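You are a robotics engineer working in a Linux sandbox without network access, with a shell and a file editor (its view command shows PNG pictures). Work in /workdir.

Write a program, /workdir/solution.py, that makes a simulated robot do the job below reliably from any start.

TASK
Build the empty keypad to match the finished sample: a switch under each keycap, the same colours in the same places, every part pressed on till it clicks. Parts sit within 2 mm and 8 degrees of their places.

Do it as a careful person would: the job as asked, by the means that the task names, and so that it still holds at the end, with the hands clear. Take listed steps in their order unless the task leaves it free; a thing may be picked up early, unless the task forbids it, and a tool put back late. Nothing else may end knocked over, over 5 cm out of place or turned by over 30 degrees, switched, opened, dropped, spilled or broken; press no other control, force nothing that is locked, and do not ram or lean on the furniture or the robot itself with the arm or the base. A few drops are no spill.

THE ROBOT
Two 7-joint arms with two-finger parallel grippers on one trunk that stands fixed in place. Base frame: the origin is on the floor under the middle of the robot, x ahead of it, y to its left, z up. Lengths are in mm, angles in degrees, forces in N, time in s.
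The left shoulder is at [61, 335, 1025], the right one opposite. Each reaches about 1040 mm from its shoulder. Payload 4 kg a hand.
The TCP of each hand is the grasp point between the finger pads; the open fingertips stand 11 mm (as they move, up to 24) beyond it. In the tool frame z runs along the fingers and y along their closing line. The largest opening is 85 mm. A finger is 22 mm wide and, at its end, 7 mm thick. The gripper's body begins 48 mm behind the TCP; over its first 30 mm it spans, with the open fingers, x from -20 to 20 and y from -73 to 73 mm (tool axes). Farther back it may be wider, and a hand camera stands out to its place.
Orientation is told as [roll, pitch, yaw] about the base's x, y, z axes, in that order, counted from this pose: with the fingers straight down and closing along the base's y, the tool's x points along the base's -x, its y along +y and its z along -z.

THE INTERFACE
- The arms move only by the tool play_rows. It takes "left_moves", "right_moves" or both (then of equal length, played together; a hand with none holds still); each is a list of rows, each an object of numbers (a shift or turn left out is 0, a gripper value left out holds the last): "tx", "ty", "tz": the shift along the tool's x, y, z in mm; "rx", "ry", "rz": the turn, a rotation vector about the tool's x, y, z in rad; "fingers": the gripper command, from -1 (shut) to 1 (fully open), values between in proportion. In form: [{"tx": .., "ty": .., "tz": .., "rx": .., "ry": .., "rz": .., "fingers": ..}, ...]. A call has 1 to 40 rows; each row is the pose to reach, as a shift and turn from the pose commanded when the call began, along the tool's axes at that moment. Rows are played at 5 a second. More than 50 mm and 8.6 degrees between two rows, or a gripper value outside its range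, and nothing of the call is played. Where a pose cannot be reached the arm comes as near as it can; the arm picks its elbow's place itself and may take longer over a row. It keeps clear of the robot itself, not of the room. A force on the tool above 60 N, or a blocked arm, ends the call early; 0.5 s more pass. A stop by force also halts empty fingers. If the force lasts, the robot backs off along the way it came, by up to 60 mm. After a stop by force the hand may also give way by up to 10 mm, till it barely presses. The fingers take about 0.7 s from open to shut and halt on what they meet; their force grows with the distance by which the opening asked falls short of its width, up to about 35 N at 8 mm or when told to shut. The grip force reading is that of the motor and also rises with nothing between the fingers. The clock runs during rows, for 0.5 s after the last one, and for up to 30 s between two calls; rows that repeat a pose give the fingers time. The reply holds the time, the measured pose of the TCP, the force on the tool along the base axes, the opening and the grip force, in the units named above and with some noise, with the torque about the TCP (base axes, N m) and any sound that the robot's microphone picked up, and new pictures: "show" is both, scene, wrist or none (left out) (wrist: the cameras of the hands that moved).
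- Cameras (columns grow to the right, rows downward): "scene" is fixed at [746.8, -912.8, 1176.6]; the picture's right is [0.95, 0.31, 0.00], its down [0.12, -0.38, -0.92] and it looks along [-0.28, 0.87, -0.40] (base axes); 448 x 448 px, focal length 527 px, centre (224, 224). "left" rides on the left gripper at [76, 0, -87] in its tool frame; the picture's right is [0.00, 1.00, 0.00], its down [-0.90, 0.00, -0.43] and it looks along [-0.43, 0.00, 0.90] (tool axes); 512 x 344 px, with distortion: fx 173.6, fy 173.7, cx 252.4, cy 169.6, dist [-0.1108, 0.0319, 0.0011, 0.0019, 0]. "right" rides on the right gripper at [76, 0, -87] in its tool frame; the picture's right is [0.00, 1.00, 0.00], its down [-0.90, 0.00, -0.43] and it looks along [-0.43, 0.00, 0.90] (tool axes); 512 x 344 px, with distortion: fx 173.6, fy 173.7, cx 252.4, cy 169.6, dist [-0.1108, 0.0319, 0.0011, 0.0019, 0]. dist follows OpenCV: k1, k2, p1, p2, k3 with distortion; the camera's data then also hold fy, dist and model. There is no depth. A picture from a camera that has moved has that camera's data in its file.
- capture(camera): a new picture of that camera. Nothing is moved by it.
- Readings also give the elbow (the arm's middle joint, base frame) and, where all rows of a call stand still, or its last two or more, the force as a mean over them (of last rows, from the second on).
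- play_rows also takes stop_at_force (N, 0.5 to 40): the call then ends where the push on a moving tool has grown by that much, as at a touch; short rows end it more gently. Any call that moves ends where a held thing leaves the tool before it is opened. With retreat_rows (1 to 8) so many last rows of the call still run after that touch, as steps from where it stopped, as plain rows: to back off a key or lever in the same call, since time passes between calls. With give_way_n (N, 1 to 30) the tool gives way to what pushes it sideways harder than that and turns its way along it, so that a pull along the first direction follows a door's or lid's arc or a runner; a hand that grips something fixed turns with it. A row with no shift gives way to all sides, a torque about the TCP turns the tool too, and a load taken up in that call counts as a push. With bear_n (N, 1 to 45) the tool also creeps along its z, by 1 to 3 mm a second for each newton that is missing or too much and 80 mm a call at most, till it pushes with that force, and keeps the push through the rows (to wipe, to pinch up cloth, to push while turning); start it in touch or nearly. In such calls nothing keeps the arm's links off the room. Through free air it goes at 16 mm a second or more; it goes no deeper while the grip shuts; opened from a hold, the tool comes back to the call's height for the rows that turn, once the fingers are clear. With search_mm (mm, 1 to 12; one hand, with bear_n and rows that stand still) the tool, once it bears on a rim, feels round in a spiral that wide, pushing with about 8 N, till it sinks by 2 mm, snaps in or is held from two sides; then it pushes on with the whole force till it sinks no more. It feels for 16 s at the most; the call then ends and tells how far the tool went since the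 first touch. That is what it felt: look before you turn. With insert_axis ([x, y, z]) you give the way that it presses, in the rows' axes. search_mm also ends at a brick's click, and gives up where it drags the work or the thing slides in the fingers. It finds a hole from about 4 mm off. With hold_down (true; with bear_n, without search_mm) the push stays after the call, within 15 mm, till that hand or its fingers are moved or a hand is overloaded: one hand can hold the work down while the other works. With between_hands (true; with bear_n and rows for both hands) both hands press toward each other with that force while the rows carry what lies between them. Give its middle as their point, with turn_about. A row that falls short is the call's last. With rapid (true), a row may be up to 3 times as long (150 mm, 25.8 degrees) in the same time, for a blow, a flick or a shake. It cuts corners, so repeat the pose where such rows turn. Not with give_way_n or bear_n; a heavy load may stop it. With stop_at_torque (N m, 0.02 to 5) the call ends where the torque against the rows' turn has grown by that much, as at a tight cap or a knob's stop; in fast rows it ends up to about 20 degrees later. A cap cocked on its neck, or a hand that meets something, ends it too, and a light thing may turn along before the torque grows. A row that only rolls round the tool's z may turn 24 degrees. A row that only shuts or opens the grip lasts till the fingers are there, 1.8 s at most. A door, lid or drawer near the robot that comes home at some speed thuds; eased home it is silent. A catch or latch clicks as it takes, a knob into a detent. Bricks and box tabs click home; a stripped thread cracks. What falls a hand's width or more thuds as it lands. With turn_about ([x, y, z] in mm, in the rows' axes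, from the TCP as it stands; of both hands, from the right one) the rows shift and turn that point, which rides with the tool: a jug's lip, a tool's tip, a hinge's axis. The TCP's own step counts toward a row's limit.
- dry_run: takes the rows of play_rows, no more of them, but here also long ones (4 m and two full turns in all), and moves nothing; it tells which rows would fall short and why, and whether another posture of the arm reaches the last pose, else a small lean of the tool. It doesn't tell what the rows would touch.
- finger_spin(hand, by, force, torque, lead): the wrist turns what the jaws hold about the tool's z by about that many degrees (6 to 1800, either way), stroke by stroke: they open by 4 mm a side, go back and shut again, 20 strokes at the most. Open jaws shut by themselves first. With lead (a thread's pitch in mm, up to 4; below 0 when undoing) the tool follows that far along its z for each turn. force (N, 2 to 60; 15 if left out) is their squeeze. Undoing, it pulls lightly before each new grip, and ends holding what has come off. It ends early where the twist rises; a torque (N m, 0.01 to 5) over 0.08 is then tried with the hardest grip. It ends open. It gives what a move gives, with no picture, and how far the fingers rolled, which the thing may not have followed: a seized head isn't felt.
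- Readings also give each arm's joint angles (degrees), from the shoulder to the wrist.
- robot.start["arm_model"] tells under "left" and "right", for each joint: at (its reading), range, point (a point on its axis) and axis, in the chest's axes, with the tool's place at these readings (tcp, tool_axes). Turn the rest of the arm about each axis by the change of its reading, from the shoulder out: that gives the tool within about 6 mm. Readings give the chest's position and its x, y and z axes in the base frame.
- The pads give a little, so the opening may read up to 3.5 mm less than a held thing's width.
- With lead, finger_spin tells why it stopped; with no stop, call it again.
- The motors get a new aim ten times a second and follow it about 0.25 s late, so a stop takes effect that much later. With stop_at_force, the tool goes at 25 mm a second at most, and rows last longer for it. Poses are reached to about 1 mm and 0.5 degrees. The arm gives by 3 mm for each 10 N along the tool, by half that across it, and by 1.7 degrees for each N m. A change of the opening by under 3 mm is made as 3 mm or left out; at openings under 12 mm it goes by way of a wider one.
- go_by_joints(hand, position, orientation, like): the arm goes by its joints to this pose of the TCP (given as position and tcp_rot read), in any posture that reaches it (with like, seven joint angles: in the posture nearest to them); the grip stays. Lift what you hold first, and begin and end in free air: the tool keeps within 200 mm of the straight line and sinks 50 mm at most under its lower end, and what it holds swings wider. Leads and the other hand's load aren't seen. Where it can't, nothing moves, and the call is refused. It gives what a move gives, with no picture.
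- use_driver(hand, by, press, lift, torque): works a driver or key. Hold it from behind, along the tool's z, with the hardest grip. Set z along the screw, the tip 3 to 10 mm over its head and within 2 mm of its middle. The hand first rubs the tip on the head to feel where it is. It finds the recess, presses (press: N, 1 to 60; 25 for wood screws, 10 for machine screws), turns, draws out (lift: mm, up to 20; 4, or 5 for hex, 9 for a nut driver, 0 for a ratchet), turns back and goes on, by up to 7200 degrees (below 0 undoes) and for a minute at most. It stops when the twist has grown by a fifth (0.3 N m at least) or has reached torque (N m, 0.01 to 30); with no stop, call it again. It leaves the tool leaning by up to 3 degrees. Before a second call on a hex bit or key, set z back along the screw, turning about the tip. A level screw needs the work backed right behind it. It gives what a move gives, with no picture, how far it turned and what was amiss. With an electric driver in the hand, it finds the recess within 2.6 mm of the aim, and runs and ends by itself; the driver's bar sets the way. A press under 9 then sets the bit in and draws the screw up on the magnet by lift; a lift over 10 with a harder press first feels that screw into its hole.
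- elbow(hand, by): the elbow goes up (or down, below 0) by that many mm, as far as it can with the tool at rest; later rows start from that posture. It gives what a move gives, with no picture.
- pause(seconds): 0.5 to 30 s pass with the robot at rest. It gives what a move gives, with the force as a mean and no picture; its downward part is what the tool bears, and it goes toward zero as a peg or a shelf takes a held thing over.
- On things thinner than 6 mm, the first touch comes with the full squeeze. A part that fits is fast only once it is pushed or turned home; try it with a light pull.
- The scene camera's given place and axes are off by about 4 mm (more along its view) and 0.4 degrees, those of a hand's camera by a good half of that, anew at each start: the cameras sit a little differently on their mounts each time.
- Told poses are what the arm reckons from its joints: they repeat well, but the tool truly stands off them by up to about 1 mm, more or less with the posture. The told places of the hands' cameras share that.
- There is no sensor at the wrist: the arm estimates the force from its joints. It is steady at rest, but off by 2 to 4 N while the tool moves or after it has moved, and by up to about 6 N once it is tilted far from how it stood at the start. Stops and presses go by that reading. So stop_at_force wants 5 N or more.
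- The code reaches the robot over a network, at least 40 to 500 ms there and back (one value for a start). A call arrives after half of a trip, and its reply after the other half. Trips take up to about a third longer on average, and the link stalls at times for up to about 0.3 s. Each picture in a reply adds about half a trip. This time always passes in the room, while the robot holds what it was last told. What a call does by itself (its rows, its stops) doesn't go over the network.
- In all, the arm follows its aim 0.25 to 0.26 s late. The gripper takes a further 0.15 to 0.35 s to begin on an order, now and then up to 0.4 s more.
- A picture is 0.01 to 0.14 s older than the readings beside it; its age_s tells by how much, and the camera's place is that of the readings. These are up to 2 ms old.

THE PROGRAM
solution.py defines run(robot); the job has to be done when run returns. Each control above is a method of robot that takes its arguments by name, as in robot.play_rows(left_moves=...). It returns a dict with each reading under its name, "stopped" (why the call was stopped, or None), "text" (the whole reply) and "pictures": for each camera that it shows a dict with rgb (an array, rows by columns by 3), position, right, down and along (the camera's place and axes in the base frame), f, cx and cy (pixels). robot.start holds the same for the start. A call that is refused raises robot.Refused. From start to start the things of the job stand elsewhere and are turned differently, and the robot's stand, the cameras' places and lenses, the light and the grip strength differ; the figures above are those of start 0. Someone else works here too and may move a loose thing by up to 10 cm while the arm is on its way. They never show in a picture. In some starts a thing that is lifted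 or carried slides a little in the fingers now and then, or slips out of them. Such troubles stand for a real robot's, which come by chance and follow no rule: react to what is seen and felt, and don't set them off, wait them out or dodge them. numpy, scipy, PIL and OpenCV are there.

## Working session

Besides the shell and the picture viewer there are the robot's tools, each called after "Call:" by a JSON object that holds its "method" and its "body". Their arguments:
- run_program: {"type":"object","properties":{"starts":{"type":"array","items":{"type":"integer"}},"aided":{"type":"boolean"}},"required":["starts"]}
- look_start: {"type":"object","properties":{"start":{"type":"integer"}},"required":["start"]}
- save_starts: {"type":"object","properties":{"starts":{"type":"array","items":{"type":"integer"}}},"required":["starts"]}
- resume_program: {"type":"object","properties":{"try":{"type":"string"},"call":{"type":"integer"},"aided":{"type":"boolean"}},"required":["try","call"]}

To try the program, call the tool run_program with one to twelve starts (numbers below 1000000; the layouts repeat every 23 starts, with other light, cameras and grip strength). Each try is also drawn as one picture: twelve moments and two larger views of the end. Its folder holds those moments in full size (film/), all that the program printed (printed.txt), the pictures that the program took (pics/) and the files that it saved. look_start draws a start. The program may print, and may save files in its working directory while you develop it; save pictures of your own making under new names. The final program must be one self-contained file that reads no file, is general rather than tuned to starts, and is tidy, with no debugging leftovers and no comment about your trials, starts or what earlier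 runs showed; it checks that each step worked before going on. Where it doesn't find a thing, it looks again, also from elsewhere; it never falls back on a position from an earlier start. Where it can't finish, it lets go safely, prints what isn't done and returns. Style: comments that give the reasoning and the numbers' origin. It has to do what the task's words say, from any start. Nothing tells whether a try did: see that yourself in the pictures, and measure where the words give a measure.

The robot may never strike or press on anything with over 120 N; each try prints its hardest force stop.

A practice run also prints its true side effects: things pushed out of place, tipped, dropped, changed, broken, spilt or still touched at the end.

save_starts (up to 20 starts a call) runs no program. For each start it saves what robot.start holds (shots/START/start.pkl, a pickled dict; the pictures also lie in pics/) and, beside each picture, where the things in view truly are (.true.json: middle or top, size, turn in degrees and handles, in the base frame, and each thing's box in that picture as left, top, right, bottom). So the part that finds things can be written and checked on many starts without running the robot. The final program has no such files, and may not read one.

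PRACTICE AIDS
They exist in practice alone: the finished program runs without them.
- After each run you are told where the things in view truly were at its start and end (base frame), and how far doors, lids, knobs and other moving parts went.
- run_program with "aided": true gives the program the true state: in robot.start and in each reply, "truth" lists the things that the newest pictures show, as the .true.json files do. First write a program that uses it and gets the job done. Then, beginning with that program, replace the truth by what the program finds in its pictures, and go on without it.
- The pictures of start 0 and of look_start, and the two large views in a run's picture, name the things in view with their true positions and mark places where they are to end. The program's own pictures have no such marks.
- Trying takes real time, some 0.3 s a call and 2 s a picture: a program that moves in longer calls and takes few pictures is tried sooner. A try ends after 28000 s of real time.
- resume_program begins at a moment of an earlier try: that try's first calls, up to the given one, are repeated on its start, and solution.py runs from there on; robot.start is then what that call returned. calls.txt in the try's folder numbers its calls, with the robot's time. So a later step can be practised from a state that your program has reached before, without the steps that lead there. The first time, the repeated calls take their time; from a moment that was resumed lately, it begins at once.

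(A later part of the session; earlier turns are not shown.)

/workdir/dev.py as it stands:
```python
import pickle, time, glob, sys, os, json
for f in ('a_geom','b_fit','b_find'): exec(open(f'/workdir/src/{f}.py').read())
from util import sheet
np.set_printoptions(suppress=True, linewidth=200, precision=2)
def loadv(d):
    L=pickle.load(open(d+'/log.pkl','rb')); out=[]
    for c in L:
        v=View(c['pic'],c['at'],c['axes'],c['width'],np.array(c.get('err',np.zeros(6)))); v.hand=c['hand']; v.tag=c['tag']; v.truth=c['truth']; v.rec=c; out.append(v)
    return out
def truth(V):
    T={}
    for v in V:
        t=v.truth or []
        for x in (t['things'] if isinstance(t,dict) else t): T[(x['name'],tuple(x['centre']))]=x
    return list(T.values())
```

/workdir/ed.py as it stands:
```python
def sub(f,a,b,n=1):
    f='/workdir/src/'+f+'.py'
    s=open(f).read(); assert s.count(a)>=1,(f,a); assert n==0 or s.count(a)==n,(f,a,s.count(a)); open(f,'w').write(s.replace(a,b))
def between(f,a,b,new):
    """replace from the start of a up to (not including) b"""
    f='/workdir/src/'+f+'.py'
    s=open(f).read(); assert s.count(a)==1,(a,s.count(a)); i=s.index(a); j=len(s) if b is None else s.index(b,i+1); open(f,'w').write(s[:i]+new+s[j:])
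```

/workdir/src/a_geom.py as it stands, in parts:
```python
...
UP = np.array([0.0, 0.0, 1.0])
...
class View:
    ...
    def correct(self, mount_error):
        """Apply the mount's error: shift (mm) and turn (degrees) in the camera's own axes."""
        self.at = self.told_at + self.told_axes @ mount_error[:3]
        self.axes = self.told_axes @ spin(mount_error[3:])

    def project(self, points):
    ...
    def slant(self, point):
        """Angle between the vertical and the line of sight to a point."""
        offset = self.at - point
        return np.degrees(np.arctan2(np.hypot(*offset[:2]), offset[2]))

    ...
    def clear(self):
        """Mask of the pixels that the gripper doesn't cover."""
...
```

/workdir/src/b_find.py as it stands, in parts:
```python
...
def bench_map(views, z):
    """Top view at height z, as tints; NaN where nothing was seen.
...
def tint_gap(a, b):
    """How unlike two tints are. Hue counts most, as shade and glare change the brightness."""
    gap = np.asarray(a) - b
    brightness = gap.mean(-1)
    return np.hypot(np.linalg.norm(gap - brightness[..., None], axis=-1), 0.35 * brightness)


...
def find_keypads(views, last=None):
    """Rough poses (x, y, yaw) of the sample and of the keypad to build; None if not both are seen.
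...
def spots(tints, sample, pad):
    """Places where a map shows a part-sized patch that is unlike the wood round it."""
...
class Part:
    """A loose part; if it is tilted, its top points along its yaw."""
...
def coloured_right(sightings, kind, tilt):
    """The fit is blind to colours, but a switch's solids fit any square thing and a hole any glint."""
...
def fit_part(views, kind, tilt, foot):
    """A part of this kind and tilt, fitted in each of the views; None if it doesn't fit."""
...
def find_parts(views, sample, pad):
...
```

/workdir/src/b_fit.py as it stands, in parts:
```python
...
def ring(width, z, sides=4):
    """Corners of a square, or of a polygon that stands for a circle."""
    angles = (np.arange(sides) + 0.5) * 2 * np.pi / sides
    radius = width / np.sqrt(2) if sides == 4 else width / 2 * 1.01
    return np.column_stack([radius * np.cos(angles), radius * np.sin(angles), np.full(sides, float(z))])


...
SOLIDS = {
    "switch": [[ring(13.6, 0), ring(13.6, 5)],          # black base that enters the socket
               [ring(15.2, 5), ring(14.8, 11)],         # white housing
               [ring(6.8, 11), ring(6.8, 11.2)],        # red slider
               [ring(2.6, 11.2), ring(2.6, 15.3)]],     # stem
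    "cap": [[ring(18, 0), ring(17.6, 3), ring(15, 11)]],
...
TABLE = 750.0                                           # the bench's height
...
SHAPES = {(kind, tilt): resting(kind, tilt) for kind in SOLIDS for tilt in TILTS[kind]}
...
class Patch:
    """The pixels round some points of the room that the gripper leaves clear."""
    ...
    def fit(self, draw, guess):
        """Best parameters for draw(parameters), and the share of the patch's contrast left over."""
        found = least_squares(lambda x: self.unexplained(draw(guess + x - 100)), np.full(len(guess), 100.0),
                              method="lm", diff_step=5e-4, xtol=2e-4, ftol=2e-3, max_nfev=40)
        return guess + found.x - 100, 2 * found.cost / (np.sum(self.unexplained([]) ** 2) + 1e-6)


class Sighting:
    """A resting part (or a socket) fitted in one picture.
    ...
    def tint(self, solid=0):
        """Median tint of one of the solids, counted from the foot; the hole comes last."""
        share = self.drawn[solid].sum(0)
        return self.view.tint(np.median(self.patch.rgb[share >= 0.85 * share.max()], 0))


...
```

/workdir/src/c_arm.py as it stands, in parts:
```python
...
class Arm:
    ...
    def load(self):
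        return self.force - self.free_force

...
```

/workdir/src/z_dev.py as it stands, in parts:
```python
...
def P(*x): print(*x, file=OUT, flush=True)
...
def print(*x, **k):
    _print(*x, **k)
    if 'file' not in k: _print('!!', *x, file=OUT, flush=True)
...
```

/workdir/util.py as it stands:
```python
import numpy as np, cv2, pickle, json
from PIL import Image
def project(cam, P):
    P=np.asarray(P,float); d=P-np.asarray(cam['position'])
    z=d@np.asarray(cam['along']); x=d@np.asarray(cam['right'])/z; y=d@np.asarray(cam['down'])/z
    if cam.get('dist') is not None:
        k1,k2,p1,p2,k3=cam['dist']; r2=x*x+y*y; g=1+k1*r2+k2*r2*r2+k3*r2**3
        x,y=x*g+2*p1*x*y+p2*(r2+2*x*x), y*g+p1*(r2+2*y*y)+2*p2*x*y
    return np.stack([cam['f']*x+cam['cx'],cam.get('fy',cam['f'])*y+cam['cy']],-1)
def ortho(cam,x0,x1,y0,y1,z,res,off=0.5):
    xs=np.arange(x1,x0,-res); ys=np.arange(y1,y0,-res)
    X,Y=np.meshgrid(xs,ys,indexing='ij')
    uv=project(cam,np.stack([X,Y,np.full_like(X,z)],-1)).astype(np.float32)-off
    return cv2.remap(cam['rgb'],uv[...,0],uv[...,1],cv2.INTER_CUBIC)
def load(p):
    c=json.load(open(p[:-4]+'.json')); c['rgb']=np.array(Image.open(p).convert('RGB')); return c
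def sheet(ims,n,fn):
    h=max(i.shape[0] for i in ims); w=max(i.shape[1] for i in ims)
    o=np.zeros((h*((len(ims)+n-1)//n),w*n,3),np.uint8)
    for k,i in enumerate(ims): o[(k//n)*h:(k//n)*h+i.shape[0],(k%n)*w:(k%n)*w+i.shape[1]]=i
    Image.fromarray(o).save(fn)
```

View /workdir/start0/pics/000_scene.png

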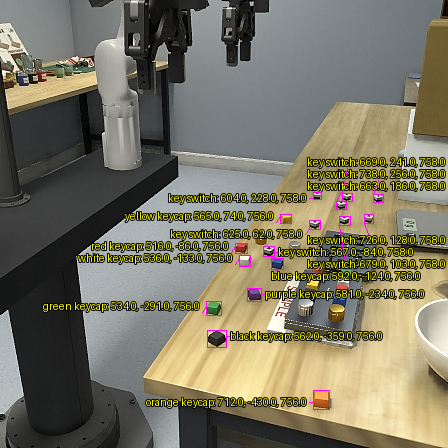

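```bash
cd /workdir; for s in 014_start1 014_start2 014_start3 014_start4 017_start1 017_start5 017_start6 017_start7 017_start8 017_start9 017_start10 017_start11; do echo == $s; grep -A3 -m1 "^survey" runs/$s/exp.txt | sed 's/err.*//' | awk 'NR==1{print; next}{printf "%s ", $1; for(i=2;i<=NF;i++) if($i ~ /\)$/) printf "%s ", $i; print ""}' | tr -d ')' | tr '\n' '|'; echo; grep "   place" runs/$s/exp.txt | sed -n '1p;$p' | sed 's/.*pad//; s/(.*//' | tr '\n' ' '; echo; done; sed -n '150,160p;266,275p' runs/017_start6/exp.txt | cut -c1-200
```

```text
== 014_start1
survey 0 pad [700.04 -43.77  -0.09] sample [ 727.5 -246.5    6. ] |switch 0.11 0.11 0.14 0.10 0.12 0.14 0.15 0.12 |cap 0.06 0.07 0.08 0.06 0.08 0.07 0.09 0.11 0.41 0.45 0.46 |knob 0.35 0.16 |
 [701.33 -44.22  -0.01]   [699.7  -42.41  -0.88]  
== 014_start2
survey 0 pad [750.07 -93.56  -0.1 ] sample [ 774. -374.  -12.] |switch 0.11 0.10 0.13 0.13 0.10 0.09 0.11 0.12 |cap 0.06 0.07 0.04 0.06 0.05 0.07 0.07 0.23 |knob 0.26 0.17 |
 [749.36 -93.56  -0.06]   [750.43 -95.83   0.04]  
== 014_start3
survey 0 pad [749.76   6.44  -0.09] sample [ 738. -230.    6.] |switch 0.14 0.15 0.13 0.14 0.17 0.11 0.13 0.15 |cap 0.07 0.07 0.07 0.09 0.09 0.10 0.07 0.11 0.45 |knob 0.17 0.42 0.21 0.48 |
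 [749.31   7.61  -0.29]   [744.39   6.53  -0.17]  
== 014_start4
survey 0 pad [699.46 105.46  -0.16] sample [ 727.5 -110.     0. ] |switch 0.11 0.11 0.14 0.11 0.10 0.13 0.13 0.16 |cap 0.07 0.10 0.08 0.09 0.06 0.04 0.08 0.10 |knob 0.26 0.24 |
 [699.73 105.02  -0.04]   [698.37 107.79  -0.46]  
== 017_start1
survey 0 pad [700.19 -43.69   0.03] sample [ 730.16 -272.3     6.27] |switch 0.08 0.09 0.09 0.09 0.10 0.10 0.12 0.12 |cap 0.06 0.06 0.07 0.07 0.07 0.09 0.11 0.11 0.31 0.38 |knob 0.18 0.22 0.28 |
 [701.01 -44.19  -0.08]   [698.23 -40.47  -0.74]  
== 017_start5
survey 0 pad [701.64  56.75  -0.15] sample [ 724.94 -178.23   -0.01] |switch 0.09 0.10 0.11 0.12 0.13 0.13 0.14 0.17 |cap 0.07 0.07 0.08 0.08 0.08 0.09 0.10 0.14 0.39 |knob 0.23 0.24 0.39 |
 [700.49  56.8   -0.54]   [695.    63.24  -1.72]  
== 017_start6
survey 0 pad [750.45  56.3   -0.03] sample [ 746.61 -177.51   -2.76] |switch 0.07 0.08 0.09 0.09 0.09 0.09 0.10 0.12 |cap 0.06 0.07 0.08 0.08 0.08 0.09 0.10 0.11 |knob 0.21 0.26 |
 [750.41  56.18  -0.09]   [749.91  53.73  -0.44]  
== 017_start7
survey 0 pad [750.34   6.19  -0.14] sample [ 772.39 -212.93    0.95] |switch 0.09 0.10 0.10 0.10 0.10 0.11 0.13 0.13 |cap 0.07 0.09 0.09 0.10 0.10 0.11 0.12 0.12 |knob 0.24 0.24 0.39 |
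 [750.68   6.24  -0.18]   [748.38   7.57  -0.46]  
== 017_start8
survey 0 pad [749.8   56.55  -0.15] sample [ 780.98 -182.43   -5.32] |switch 0.07 0.09 0.09 0.09 0.09 0.10 0.11 0.12 |cap 0.05 0.07 0.07 0.07 0.07 0.08 0.09 0.09 |knob 0.15 0.19 0.40 |
 [749.94  56.56  -0.12]   [747.18  55.6    0.06]  
== 017_start9
survey 0 pad [750.08 106.35   0.09] sample [ 745.9  -114.36    2.17] |switch 0.08 0.12 0.12 0.12 0.12 0.12 0.13 0.16 |cap 0.05 0.06 0.07 0.07 0.08 0.08 0.08 0.10 0.39 0.40 |knob 0.15 0.16 |
 [750.23 106.8   -0.02]   [750.35 105.78  -0.72]  
== 017_start10
survey 0 pad [700.32  56.28  -0.01] sample [ 706.49 -222.87   -8.55] |switch 0.09 0.09 0.09 0.10 0.10 0.10 0.11 0.12 |cap 0.05 0.06 0.06 0.06 0.07 0.08 0.09 0.10 |knob 0.15 0.19 0.40 |
 [700.56  56.02  -0.07]   [698.49  57.14  -1.07]  
== 017_start11
survey 0 pad [749.77 -43.4   -0.06] sample [ 774.65 -247.43   -5.61] |switch 0.07 0.08 0.08 0.09 0.09 0.10 0.10 0.11 |cap 0.06 0.06 0.07 0.07 0.07 0.07 0.07 0.09 |knob 0.16 0.19 |
 [749.78 -44.48   0.22]   [744.78 -44.09  -0.08]  
!! Setback: the right hand didn't get to [672.  28. 812.]: stopped in row 9 (right hand): the held thing left the tool; the commanded pose is now the measured one
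survey 3 pad [746.56  56.7   -0.06] sample [ 746.63 -177.43   -2.69] err [array([ 2.43,  0.3 ,  5.87,  0.25,  0.16, -0.03]), array([-3.13, -3.13, -1.02, -0.59,  0.2 ,  0.03])] call 381
   switch 
   cap (750,-66 0.05) (590,-263 0.07) (671,-69 0.08) (604,-78 0.08) (790,-77 0.09) (641,-276 0.10) (587,-22 0.11) (703,-94 0.13)
   knob 
  time wall 1755 cpu 243 sim 762 [('look', 87, 173), ('move', 285, 932), ('sim', 0, 0)]
pick cap [604.25 -78.13] 33 t0 right cost 2 az 33 lean 45 open 30 call 381 pic 87
   picked [604.19 -77.14] misfit 0.03 w 17.7 hang 2.4
   held [-0.5   1.09  0.  ] 0.10
   place 3 pad [746.53  57.88  -0.36] (4, 0, '0.06')
    touch [ 0.3 -0.2  7.8] F[-0. -1.  0.]
     bear 14 [ 0.1 -0.   8. ] F[-0.  0. 11.]
      [call 624 t=1207] ['heard: snap'] [770.02  90.58 777.15] 17.7
     bear 20 [ 0.2 -0.6  7. ] F[-0.  0. 18.]
     bear 0 [ 0.2 -0.8  7.1] F[ 2. -1.  3.]
     bear 0 [ 0.1 -1.   6.8] F[ 1. -1.  1.]
  time wall 2709 cpu 305 sim 1212 [('look', 126, 254), ('move', 490, 1642), ('sim', 0, 0)]
!! Setback: the parts still needed are not to be seen
survey 5 pad [749.57  53.6   -0.41] sample [ 746.82 -177.7    -2.64] err [array([ 2.43,  0.3 ,  5.87,  0.25,  0.16, -0.03]), array([-3.13, -3.13, -1.02, -0.59,  0.2 ,  0.03])] call 654
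   switch 
   cap 
```

```bash
cd /workdir; python3 - <<'E'
import json,glob
for s in range(12):
    names={}
    for f in glob.glob(f'shots/{s}/pics/*.true.json'):
        t=json.load(open(f)); t=t['things'] if isinstance(t,dict) else t
        for x in t: names[(x['name'],tuple(x['centre']))]=x
    from collections import Counter
    c=Counter(n for n,_ in names)
    print(s,{k.replace(' keycap',''):v for k,v in c.items()})
E
```

```text
0 {'key switch': 8, 'green': 1, 'white': 1, 'red': 1, 'blue': 1, 'orange': 1, 'purple': 1, 'yellow': 1, 'black': 1}
1 {'key switch': 8, 'green': 1, 'white': 1, 'red': 1, 'blue': 1, 'orange': 1, 'purple': 1, 'yellow': 1, 'black': 1}
2 {'key switch': 8, 'green': 1, 'white': 1, 'red': 1, 'blue': 1, 'orange': 1, 'purple': 1, 'yellow': 1, 'black': 1}
3 {'key switch': 8, 'green': 1, 'white': 1, 'red': 1, 'blue': 1, 'orange': 1, 'purple': 1, 'yellow': 1, 'black': 1}
4 {'key switch': 8, 'green': 1, 'white': 1, 'red': 1, 'blue': 1, 'orange': 1, 'purple': 1, 'yellow': 1, 'black': 1}
5 {'key switch': 8, 'green': 1, 'white': 1, 'red': 1, 'blue': 1, 'orange': 1, 'purple': 1, 'yellow': 1, 'black': 1}
6 {'key switch': 8, 'green': 1, 'white': 1, 'red': 1, 'blue': 1, 'orange': 1, 'purple': 1, 'yellow': 1, 'black': 1}
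7 {'key switch': 8, 'green': 1, 'white': 1, 'red': 1, 'blue': 1, 'orange': 1, 'purple': 1, 'yellow': 1, 'black': 1}
8 {'key switch': 8, 'green': 1, 'white': 1, 'red': 1, 'blue': 1, 'orange': 1, 'purple': 1, 'yellow': 1, 'black': 1}
9 {'key switch': 8, 'green': 1, 'white': 1, 'red': 1, 'blue': 1, 'orange': 1, 'purple': 1, 'yellow': 1, 'black': 1}
10 {'key switch': 8, 'green': 1, 'white': 1, 'red': 1, 'blue': 1, 'orange': 1, 'purple': 1, 'yellow': 1, 'black': 1}
11 {'key switch': 8, 'green': 1, 'white': 1, 'red': 1, 'blue': 1, 'orange': 1, 'purple': 1, 'yellow': 1, 'black': 1}
```

```bash
cd /workdir; export OMP_NUM_THREADS=1; cat > t_a.py <<'E'
from dev import *
V=loadv('runs/017_start6'); err={v.hand:v.rec['err'] for v in V[20:]}
for v in V: v.correct(err[v.hand])
S=[v for v in V if v.tag=='survey']
print(len(S)//12)
ims=[]
for idx in (3,5,6,7):
    views=S[12*idx:12*idx+12]
    tr=[x for x in truth(views) if 'silver' in x['name']]; print(tr[:1])
    foot=np.array([568,-135,750.])
    vs=[v for v in sorted(views,key=lambda v:v.slant(foot)) if v.slant(foot)<58 and Patch(v,ring(22,5)+foot,4).seen>0.9]
    for v in vs[:4]:
        r=[Sighting(v,'knob',foot,tilt=t) for t in (0,90,180)]
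        print(idx,'slant %.0f'%v.slant(foot),[('%.2f'%s.misfit,(s.foot-foot)[:2].round(1).tolist(),round(s.yaw or 0)%180) for s in r])
        c=v.project(foot+8*UP).astype(int); ims.append(cv2.resize(v.rgb[max(c[1]-22,0):c[1]+22,max(c[0]-22,0):c[0]+22].astype(np.uint8),None,fx=4,fy=4,interpolation=cv2.INTER_CUBIC))
sheet(ims,8,'v/a.png')
E
python3 t_a.py
```

```text
10
[]
3 slant 20 [('0.45', [0.2, 0.8], 0), ('0.32', [1.3, -1.0], 131), ('0.43', [-0.1, 1.2], 174)]
3 slant 23 [('0.28', [-1.0, 2.5], 10), ('0.20', [0.4, 1.3], 130), ('0.27', [-1.4, 2.6], 12)]
3 slant 39 [('0.30', [3.3, 2.8], 179), ('0.38', [3.7, 2.0], 24), ('0.29', [3.3, 2.8], 178)]
3 slant 43 [('0.49', [1.9, -0.2], 3), ('0.46', [2.4, 1.9], 70), ('0.49', [1.5, -0.3], 5)]
[]
5 slant 13 [('0.32', [-1.6, -0.5], 174), ('0.22', [0.9, 1.1], 132), ('0.29', [-1.0, 2.8], 8)]
5 slant 31 [('0.48', [0.7, 1.0], 11), ('0.49', [2.3, 2.0], 59), ('0.45', [0.3, 1.7], 11)]
5 slant 37 [('0.53', [1.2, 0.8], 178), ('0.48', [2.6, 3.0], 64), ('0.52', [0.4, 0.9], 176)]
5 slant 41 [('0.38', [3.5, 3.7], 177), ('0.41', [3.6, 2.6], 173), ('0.36', [3.8, 3.7], 161)]
[]
6 slant 20 [('0.47', [0.1, 1.1], 174), ('0.32', [1.3, -0.6], 131), ('0.46', [-0.2, 1.5], 173)]
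6 slant 23 [('0.26', [-0.8, 2.9], 6), ('0.19', [0.7, 1.2], 130), ('0.25', [-1.0, 3.0], 7)]
6 slant 39 [('0.31', [3.2, 3.5], 177), ('0.40', [3.4, 2.4], 30), ('0.30', [3.2, 3.6], 177)]
6 slant 43 [('0.48', [3.3, 1.4], 3), ('0.42', [2.6, 2.4], 86), ('0.49', [3.3, 1.6], 3)]
[]
7 slant 8 [('0.30', [-0.1, 0.2], 0), ('0.23', [1.3, 0.1], 130), ('0.29', [-0.3, 0.4], 1)]
7 slant 30 [('0.36', [2.5, 4.0], 170), ('0.42', [2.1, 2.2], 131), ('0.37', [2.6, 4.2], 12)]
7 slant 33 [('0.34', [-2.5, -1.1], 177), ('0.24', [0.2, 1.2], 130), ('0.32', [-1.5, 2.1], 17)]
7 slant 48 [('0.46', [2.9, 0.0], 7), ('0.42', [3.4, 1.9], 83), ('0.46', [3.0, 0.2], 8)]
```

View /workdir/v/a.png

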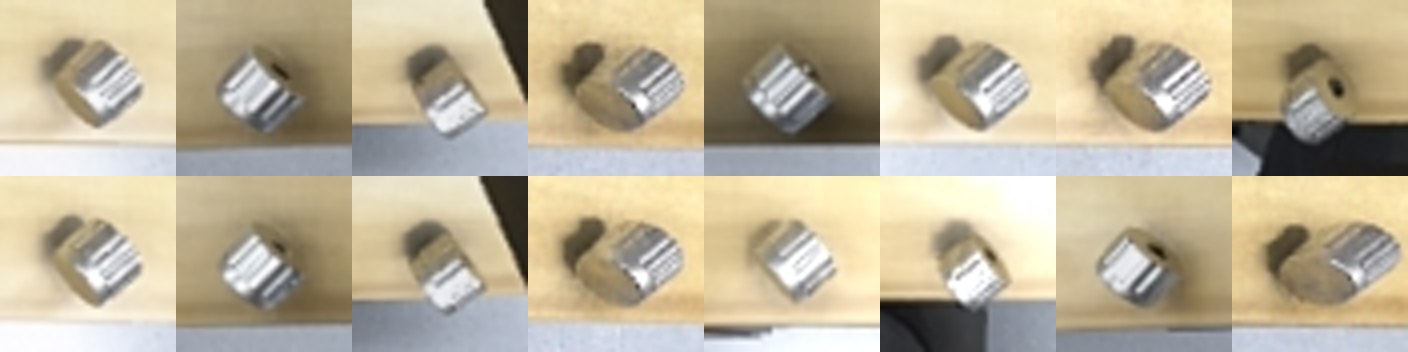

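```bash
cd /workdir; export OMP_NUM_THREADS=1; cp -r src src_v2; python3 - <<'E'
from ed import *
between('b_find','def fit_part(','def find_parts(','''def fit_part(views, kind, tilt, foot):
    """A part of this kind and tilt, fitted in views that come steepest first; None if it doesn't fit."""
    lead = Sighting(views[0], kind, foot, tilt=tilt)
    if 0.2 < lead.misfit and len(views) > 1:
        lead = min(lead, Sighting(views[1], kind, foot, tilt=tilt), key=lambda s: s.misfit)
    if lead.misfit > 0.5:
        return None
    # The two ends of a tipped part differ most in slanting views.
    seen = min(([Sighting(view, kind, lead.foot, lead.yaw + half, tilt) for view in views]
                for half in ((0, 180) if tilt % 180 else (0,))), key=lambda seen: sum(s.misfit for s in seen))
    seen = [s for s in seen[:3] if s.in_view and s.misfit < 1]
    if not seen or not coloured_right(seen, kind, tilt):
        return None
    weights = [np.cos(np.radians(s.view.slant(foot))) ** 3 for s in seen]
    feet = np.array([s.foot for s in seen])
    # Views agree on the place only if the shape's height is right.
    misfit = np.average([s.misfit for s in seen], weights=weights) + 0.03 * feet.std(0).sum()
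    misfit += 0.1 * (len(views[:3]) - len(seen))
    if kind == "knob":                          # with its facets it has more freedom to fit other things
        misfit += 0.02 if tilt == 180 else 0.05
    return Part(kind, np.average(feet, 0, weights), min(seen, key=lambda s: s.misfit).yaw, tilt,
                np.median([s.tint() for s in seen], 0), misfit)


def identify(views, foot, kinds=tuple(SOLIDS), limit=0.42, again=True):
    """The part that rests near this place, or None. Parts leave a misfit of 0.05 to 0.35."""
    views = [view for view in sorted(views, key=lambda view: view.slant(foot))
             if view.slant(foot) < 55 and Patch(view, ring(22, 5) + foot, 4).seen > 0.9][:5]
    found = []
    for kind, tilt in sorted(SHAPES, key=lambda shape: shape[1] % 180):
        if tilt % 180 and any(part.misfit < 0.12 for part in found):
            break
        if views and kind in kinds:
            found += filter(None, [fit_part(views if tilt % 180 else views[:3], kind, tilt, foot)])
    part = min(found, key=lambda part: part.misfit, default=None)
    if part and again and part.misfit > 0.2 and np.linalg.norm(part.foot - foot) > 3:
        return identify(views, part.foot, kinds, limit, again=False)
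    return part if part and part.misfit + 0.1 * (len(views) == 1) < limit else None


''')
E
cat > t_cls.py <<'E'
from dev import *
from multiprocessing import Pool
import dev
LIST=[('014_start1',0),('014_start1',4),('014_start3',0),('015_start3',1),('015_start3',2),('017_start6',1),('017_start6',3),('017_start6',5),('017_start6',7),('017_start1',0),('017_start5',0),('017_start9',0)]
if len(sys.argv)>1: LIST=[LIST[int(k)] for k in sys.argv[1:]]
def load(d,idx):
    V=loadv('runs/'+d); err={v.hand:v.rec['err'] for v in V[20:]}
    for v in V: v.correct(err.get(v.hand,v.rec['err']))
    A=[v for v in V if v.tag=='survey']; return A[:12],A[12*idx:12*idx+12]
FP=[]
_fp=dev.fit_part
def fp(*a): FP.append(_fp(*a)); return FP[-1]
dev.fit_part=fp
def work(i):
    d,idx=LIST[i]; S0,S=load(d,idx); T=truth(S); lines=[]; tried=[]; n=0
    s,p=find_keypads(S0)
    t0=time.process_time()
    for spot in spots(bench_map(S,TABLE+11),s,p):
        foot=np.r_[spot,TABLE]
        if any(np.linalg.norm(spot-o)<10 for o in tried): continue
        tried.append(spot); FP.clear(); b=identify(S,foot,limit=0.5); r=sorted(filter(None,FP),key=lambda p:p.misfit)
        if not b: continue
        r=[b]+[x for x in r if (x.kind,x.tilt)!=(b.kind,b.tilt)]
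        tr=[x for x in T if np.linalg.norm(np.array(x['centre'][:2])-r[0].foot[:2])<6]
        name=tr[0]['name'].replace('keycap','').replace('key ','')+str(tr[0]['tilt']) if tr else '?'
        if tr and tr[0]['tilt']==0 and r[0].tilt==0 and r[0].misfit<0.17 and (len(r)<2 or r[1].misfit-r[0].misfit>0.035): n+=1; continue
        lines.append('   %-9s (%.0f,%.0f) y%.0f '%(name,*r[0].foot[:2],r[0].yaw%360)+' '.join('%s%d %.2f'%(p.kind[0],p.tilt,p.misfit) for p in r[:3]))
    return '%s %d cpu %.0f plain %d pad x %.0f\n'%(d,idx,time.process_time()-t0,n,p[0])+'\n'.join(lines)
with Pool(2) as P: print('\n'.join(P.map(work,range(len(LIST)),1)))
E
time python3 t_cls.py
```

```text
Still running in the background as job /tmp/bash_jobs.1000/1b2c217253f2 (pid 4436).
```

```bash
cat /tmp/bash_jobs.1000/1b2c217253f2/stdout; tail -4 /tmp/bash_jobs.1000/1b2c217253f2/stderr
```

```text
014_start1 0 cpu 129 plain 16 pad x 699
   ?         (571,20) y0 k0 0.22 k90 0.32 k90 0.32
   ?         (586,-74) y3 k0 0.17 k90 0.28 c0 0.34
   ?         (777,580) y235 c104 0.28 k90 0.36 k180 0.36
   ?         (683,-367) y99 c104 0.35 c0 0.35 c180 0.36
   ?         (667,-225) y3 c180 0.37 c104 0.41 c0 0.41
   ?         (658,-125) y1 c104 0.45 k90 0.46 k90 0.47
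   ?         (779,-357) y3 c104 0.49 k0 0.50 k90 0.51
   ?         (736,-134) y87 s90 0.44 c104 0.47 k0 0.48
   ?         (742,486) y359 k0 0.48 c0 0.51 c0 0.51
014_start1 4 cpu 126 plain 7 pad x 699
   red 0     (579,-116) y84 c0 0.08 c180 0.12 k0 0.22
   switch90  (627,-71) y40 s90 0.11 k180 0.35 k0 0.39
   ?         (571,20) y345 k0 0.20 k90 0.34 c0 0.42
   ?         (571,19) y348 k0 0.20 k90 0.34 c180 0.48
   ?         (682,-364) y6 c180 0.36 c104 0.41 c0 0.42
   ?         (770,-349) y273 k90 0.41 k180 0.43 k0 0.46
   ?         (733,-129) y81 c104 0.43 s90 0.44 k90 0.47
   ?         (663,-124) y358 k90 0.44 c104 0.44 k0 0.46
   ?         (847,186) y93 c104 0.33 k90 0.34 c180 0.40
014_start3 0 cpu 121 plain 16 pad x 748
   ?         (651,104) y359 k0 0.17 k90 0.33 c0 0.38
   ?         (824,628) y236 c104 0.35 c0 0.42 c180 0.43
   ?         (664,197) y353 k0 0.22 k90 0.35 c180 0.44
   ?         (785,-81) y82 c104 0.41 k90 0.44 k0 0.49
   ?         (715,-76) y354 k0 0.48 k90 0.49 c104 0.49
015_start3 1 cpu 132 plain 11 pad x 748
   yellow 180 (609,-36) y4 c180 0.10 c0 0.21 k180 0.28
   black 104 (642,-66) y60 c104 0.12 k90 0.24 k0 0.28
   ?         (646,127) y271 k90 0.31 k0 0.50 k0 0.50
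   orange 104 (612,-104) y94 c104 0.12 k0 0.23 c0 0.25
   ?         (823,628) y232 c104 0.34 c0 0.38 c180 0.41
   switch90  (590,56) y296 s90 0.11 k0 0.54
   switch80  (590,106) y300 s90 0.13 c104 0.29 k90 0.34
   ?         (594,151) y299 k90 0.32 k0 0.38 k0 0.39
   ?         (675,-183) y6 c0 0.39 c180 0.42 c104 0.43
   ?         (785,-77) y357 k90 0.43 k0 0.48 k0 0.49
   ?         (708,54) y76 k90 0.45 c104 0.51 c104 0.56
   ?         (712,-77) y348 c104 0.40 k90 0.54 k0 0.54
015_start3 2 cpu 103 plain 11 pad x 748
   yellow 180 (609,-36) y5 c180 0.10 c0 0.24 k0 0.35
   orange 104 (612,-104) y90 c104 0.10 k0 0.18 k90 0.22
   ?         (646,127) y269 k90 0.26 k0 0.31 c104 0.45
   black 104 (642,-66) y60 c104 0.09 c180 0.20 k0 0.23
   switch90  (591,56) y295 s90 0.10 k0 0.43 c180 0.53
   switch80  (590,106) y299 s90 0.14 c104 0.25 k90 0.29
   ?         (593,150) y303 k90 0.31 k0 0.36 c104 0.41
   ?         (777,-300) y12 k180 0.33 k0 0.36 k90 0.39
   ?         (785,-78) y185 k90 0.43 k0 0.44 k0 0.44
017_start6 1 cpu 114 plain 15 pad x 750
   ?         (655,90) y351 k0 0.26 k90 0.41 k90 0.41
   ?         (674,209) y5 k0 0.26 k90 0.41 c180 0.43
   switch90  (807,226) y132 s90 0.08 k180 0.39 k0 0.46
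   ?         (685,-261) y358 c180 0.48 k90 0.49 c104 0.55
   ?         (715,111) y271 c104 0.48 s90 0.49 s90 0.49
   ?         (716,-32) y90 c104 0.44 k90 0.44 s90 0.45
   ?         (618,-354) y359 k90 0.49 c104 0.56 k0 0.61
017_start6 3 cpu 93 plain 8 pad x 750
   ?         (569,-135) y130 k90 0.43 c104 0.48 k0 0.49
017_start6 5 cpu 88 plain 0 pad x 750
   ?         (569,-135) y132 k90 0.39 c104 0.44 k0 0.52
   ?         (685,-261) y357 c0 0.40 c180 0.44 c104 0.56
   ?         (724,-348) y180 k90 0.45 c104 0.52 c104 0.62
017_start6 7 cpu 78 plain 0 pad x 750
   ?         (567,-136) y40 c104 0.40 k90 0.41 k0 0.48
   ?         (691,-120) y0 k90 0.41 c180 0.41 c0 0.43
   ?         (714,111) y271 s90 0.44 c104 0.47 c104 0.49
   ?         (777,-271) y270 c104 0.49 k0 0.60 k90 0.61
   ?         (714,-37) y84 c104 0.45 k90 0.48 k90 0.51
017_start1 0 cpu 133 plain 16 pad x 699
   ?         (572,19) y4 k0 0.22 k90 0.30 k90 0.30
   ?         (586,-74) y0 k0 0.17 k90 0.28 c180 0.33
   ?         (789,581) y275 c104 0.32 k90 0.35 s90 0.35
   ?         (682,-365) y7 c0 0.35 c104 0.37 c180 0.38
   ?         (667,-225) y3 c180 0.38 c104 0.39 c0 0.41
   ?         (734,-131) y86 c104 0.45 k90 0.47 k0 0.48
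   ?         (658,-125) y0 c104 0.45 k90 0.46 k90 0.47
   ?         (775,-359) y281 c104 0.50 k0 0.50 k90 0.52
   ?         (740,487) y9 c104 0.46 k0 0.47 k0 0.47
017_start5 0 cpu 153 plain 15 pad x 700
   ?         (666,180) y2 k0 0.25 k90 0.41 k90 0.41
   ?         (626,62) y1 k0 0.23 k90 0.29 c104 0.32
   switch0   (539,111) y20 s0 0.18 c180 0.34 k180 0.35
   ?         (665,-26) y360 k90 0.41 k0 0.46 k0 0.47
   ?         (858,-276) y243 c104 0.33 k90 0.47 s90 0.47
   ?         (667,111) y265 c104 0.44 c0 0.55 k0 0.55
   ?         (743,-24) y174 c104 0.40 k90 0.43 k90 0.44
017_start9 0 cpu 115 plain 16 pad x 750
   ?         (666,137) y350 k0 0.16 c0 0.37 k90 0.38
   ?         (761,311) y358 k0 0.16 k90 0.24 c180 0.34
   ?         (685,-64) y3 c0 0.43 c104 0.44 c180 0.47
   ?         (785,18) y83 c104 0.44 k90 0.43 k90 0.44

real	12m51.161s
user	24m51.460s
sys	0m2.187s
```

```bash
cd /workdir; export OMP_NUM_THREADS=1; cat > t_a.py <<'E'
from dev import *
from multiprocessing import Pool
def work(d):
    V=loadv('runs/'+d); err={v.hand:v.rec['err'] for v in V[20:]}
    for v in V: v.correct(err[v.hand])
    S=[v for v in V if v.tag=='survey'][:12]
    t=bench_map(S,TABLE+11); odd=np.clip(np.nan_to_num(tint_gap(t,0),nan=1)/0.35,0,1)
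    im=np.dstack([odd*255]*3).astype(np.uint8); im[odd>0.6]=(255,80,80)
    return im[::-1,::-1][20:]
with Pool(2) as P: ims=P.map(work,['017_start1','017_start5','017_start6','017_start7','017_start8','017_start11'])
sheet(ims,2,'v/a.png')
E
python3 t_a.py
```

```text
(no output)
```

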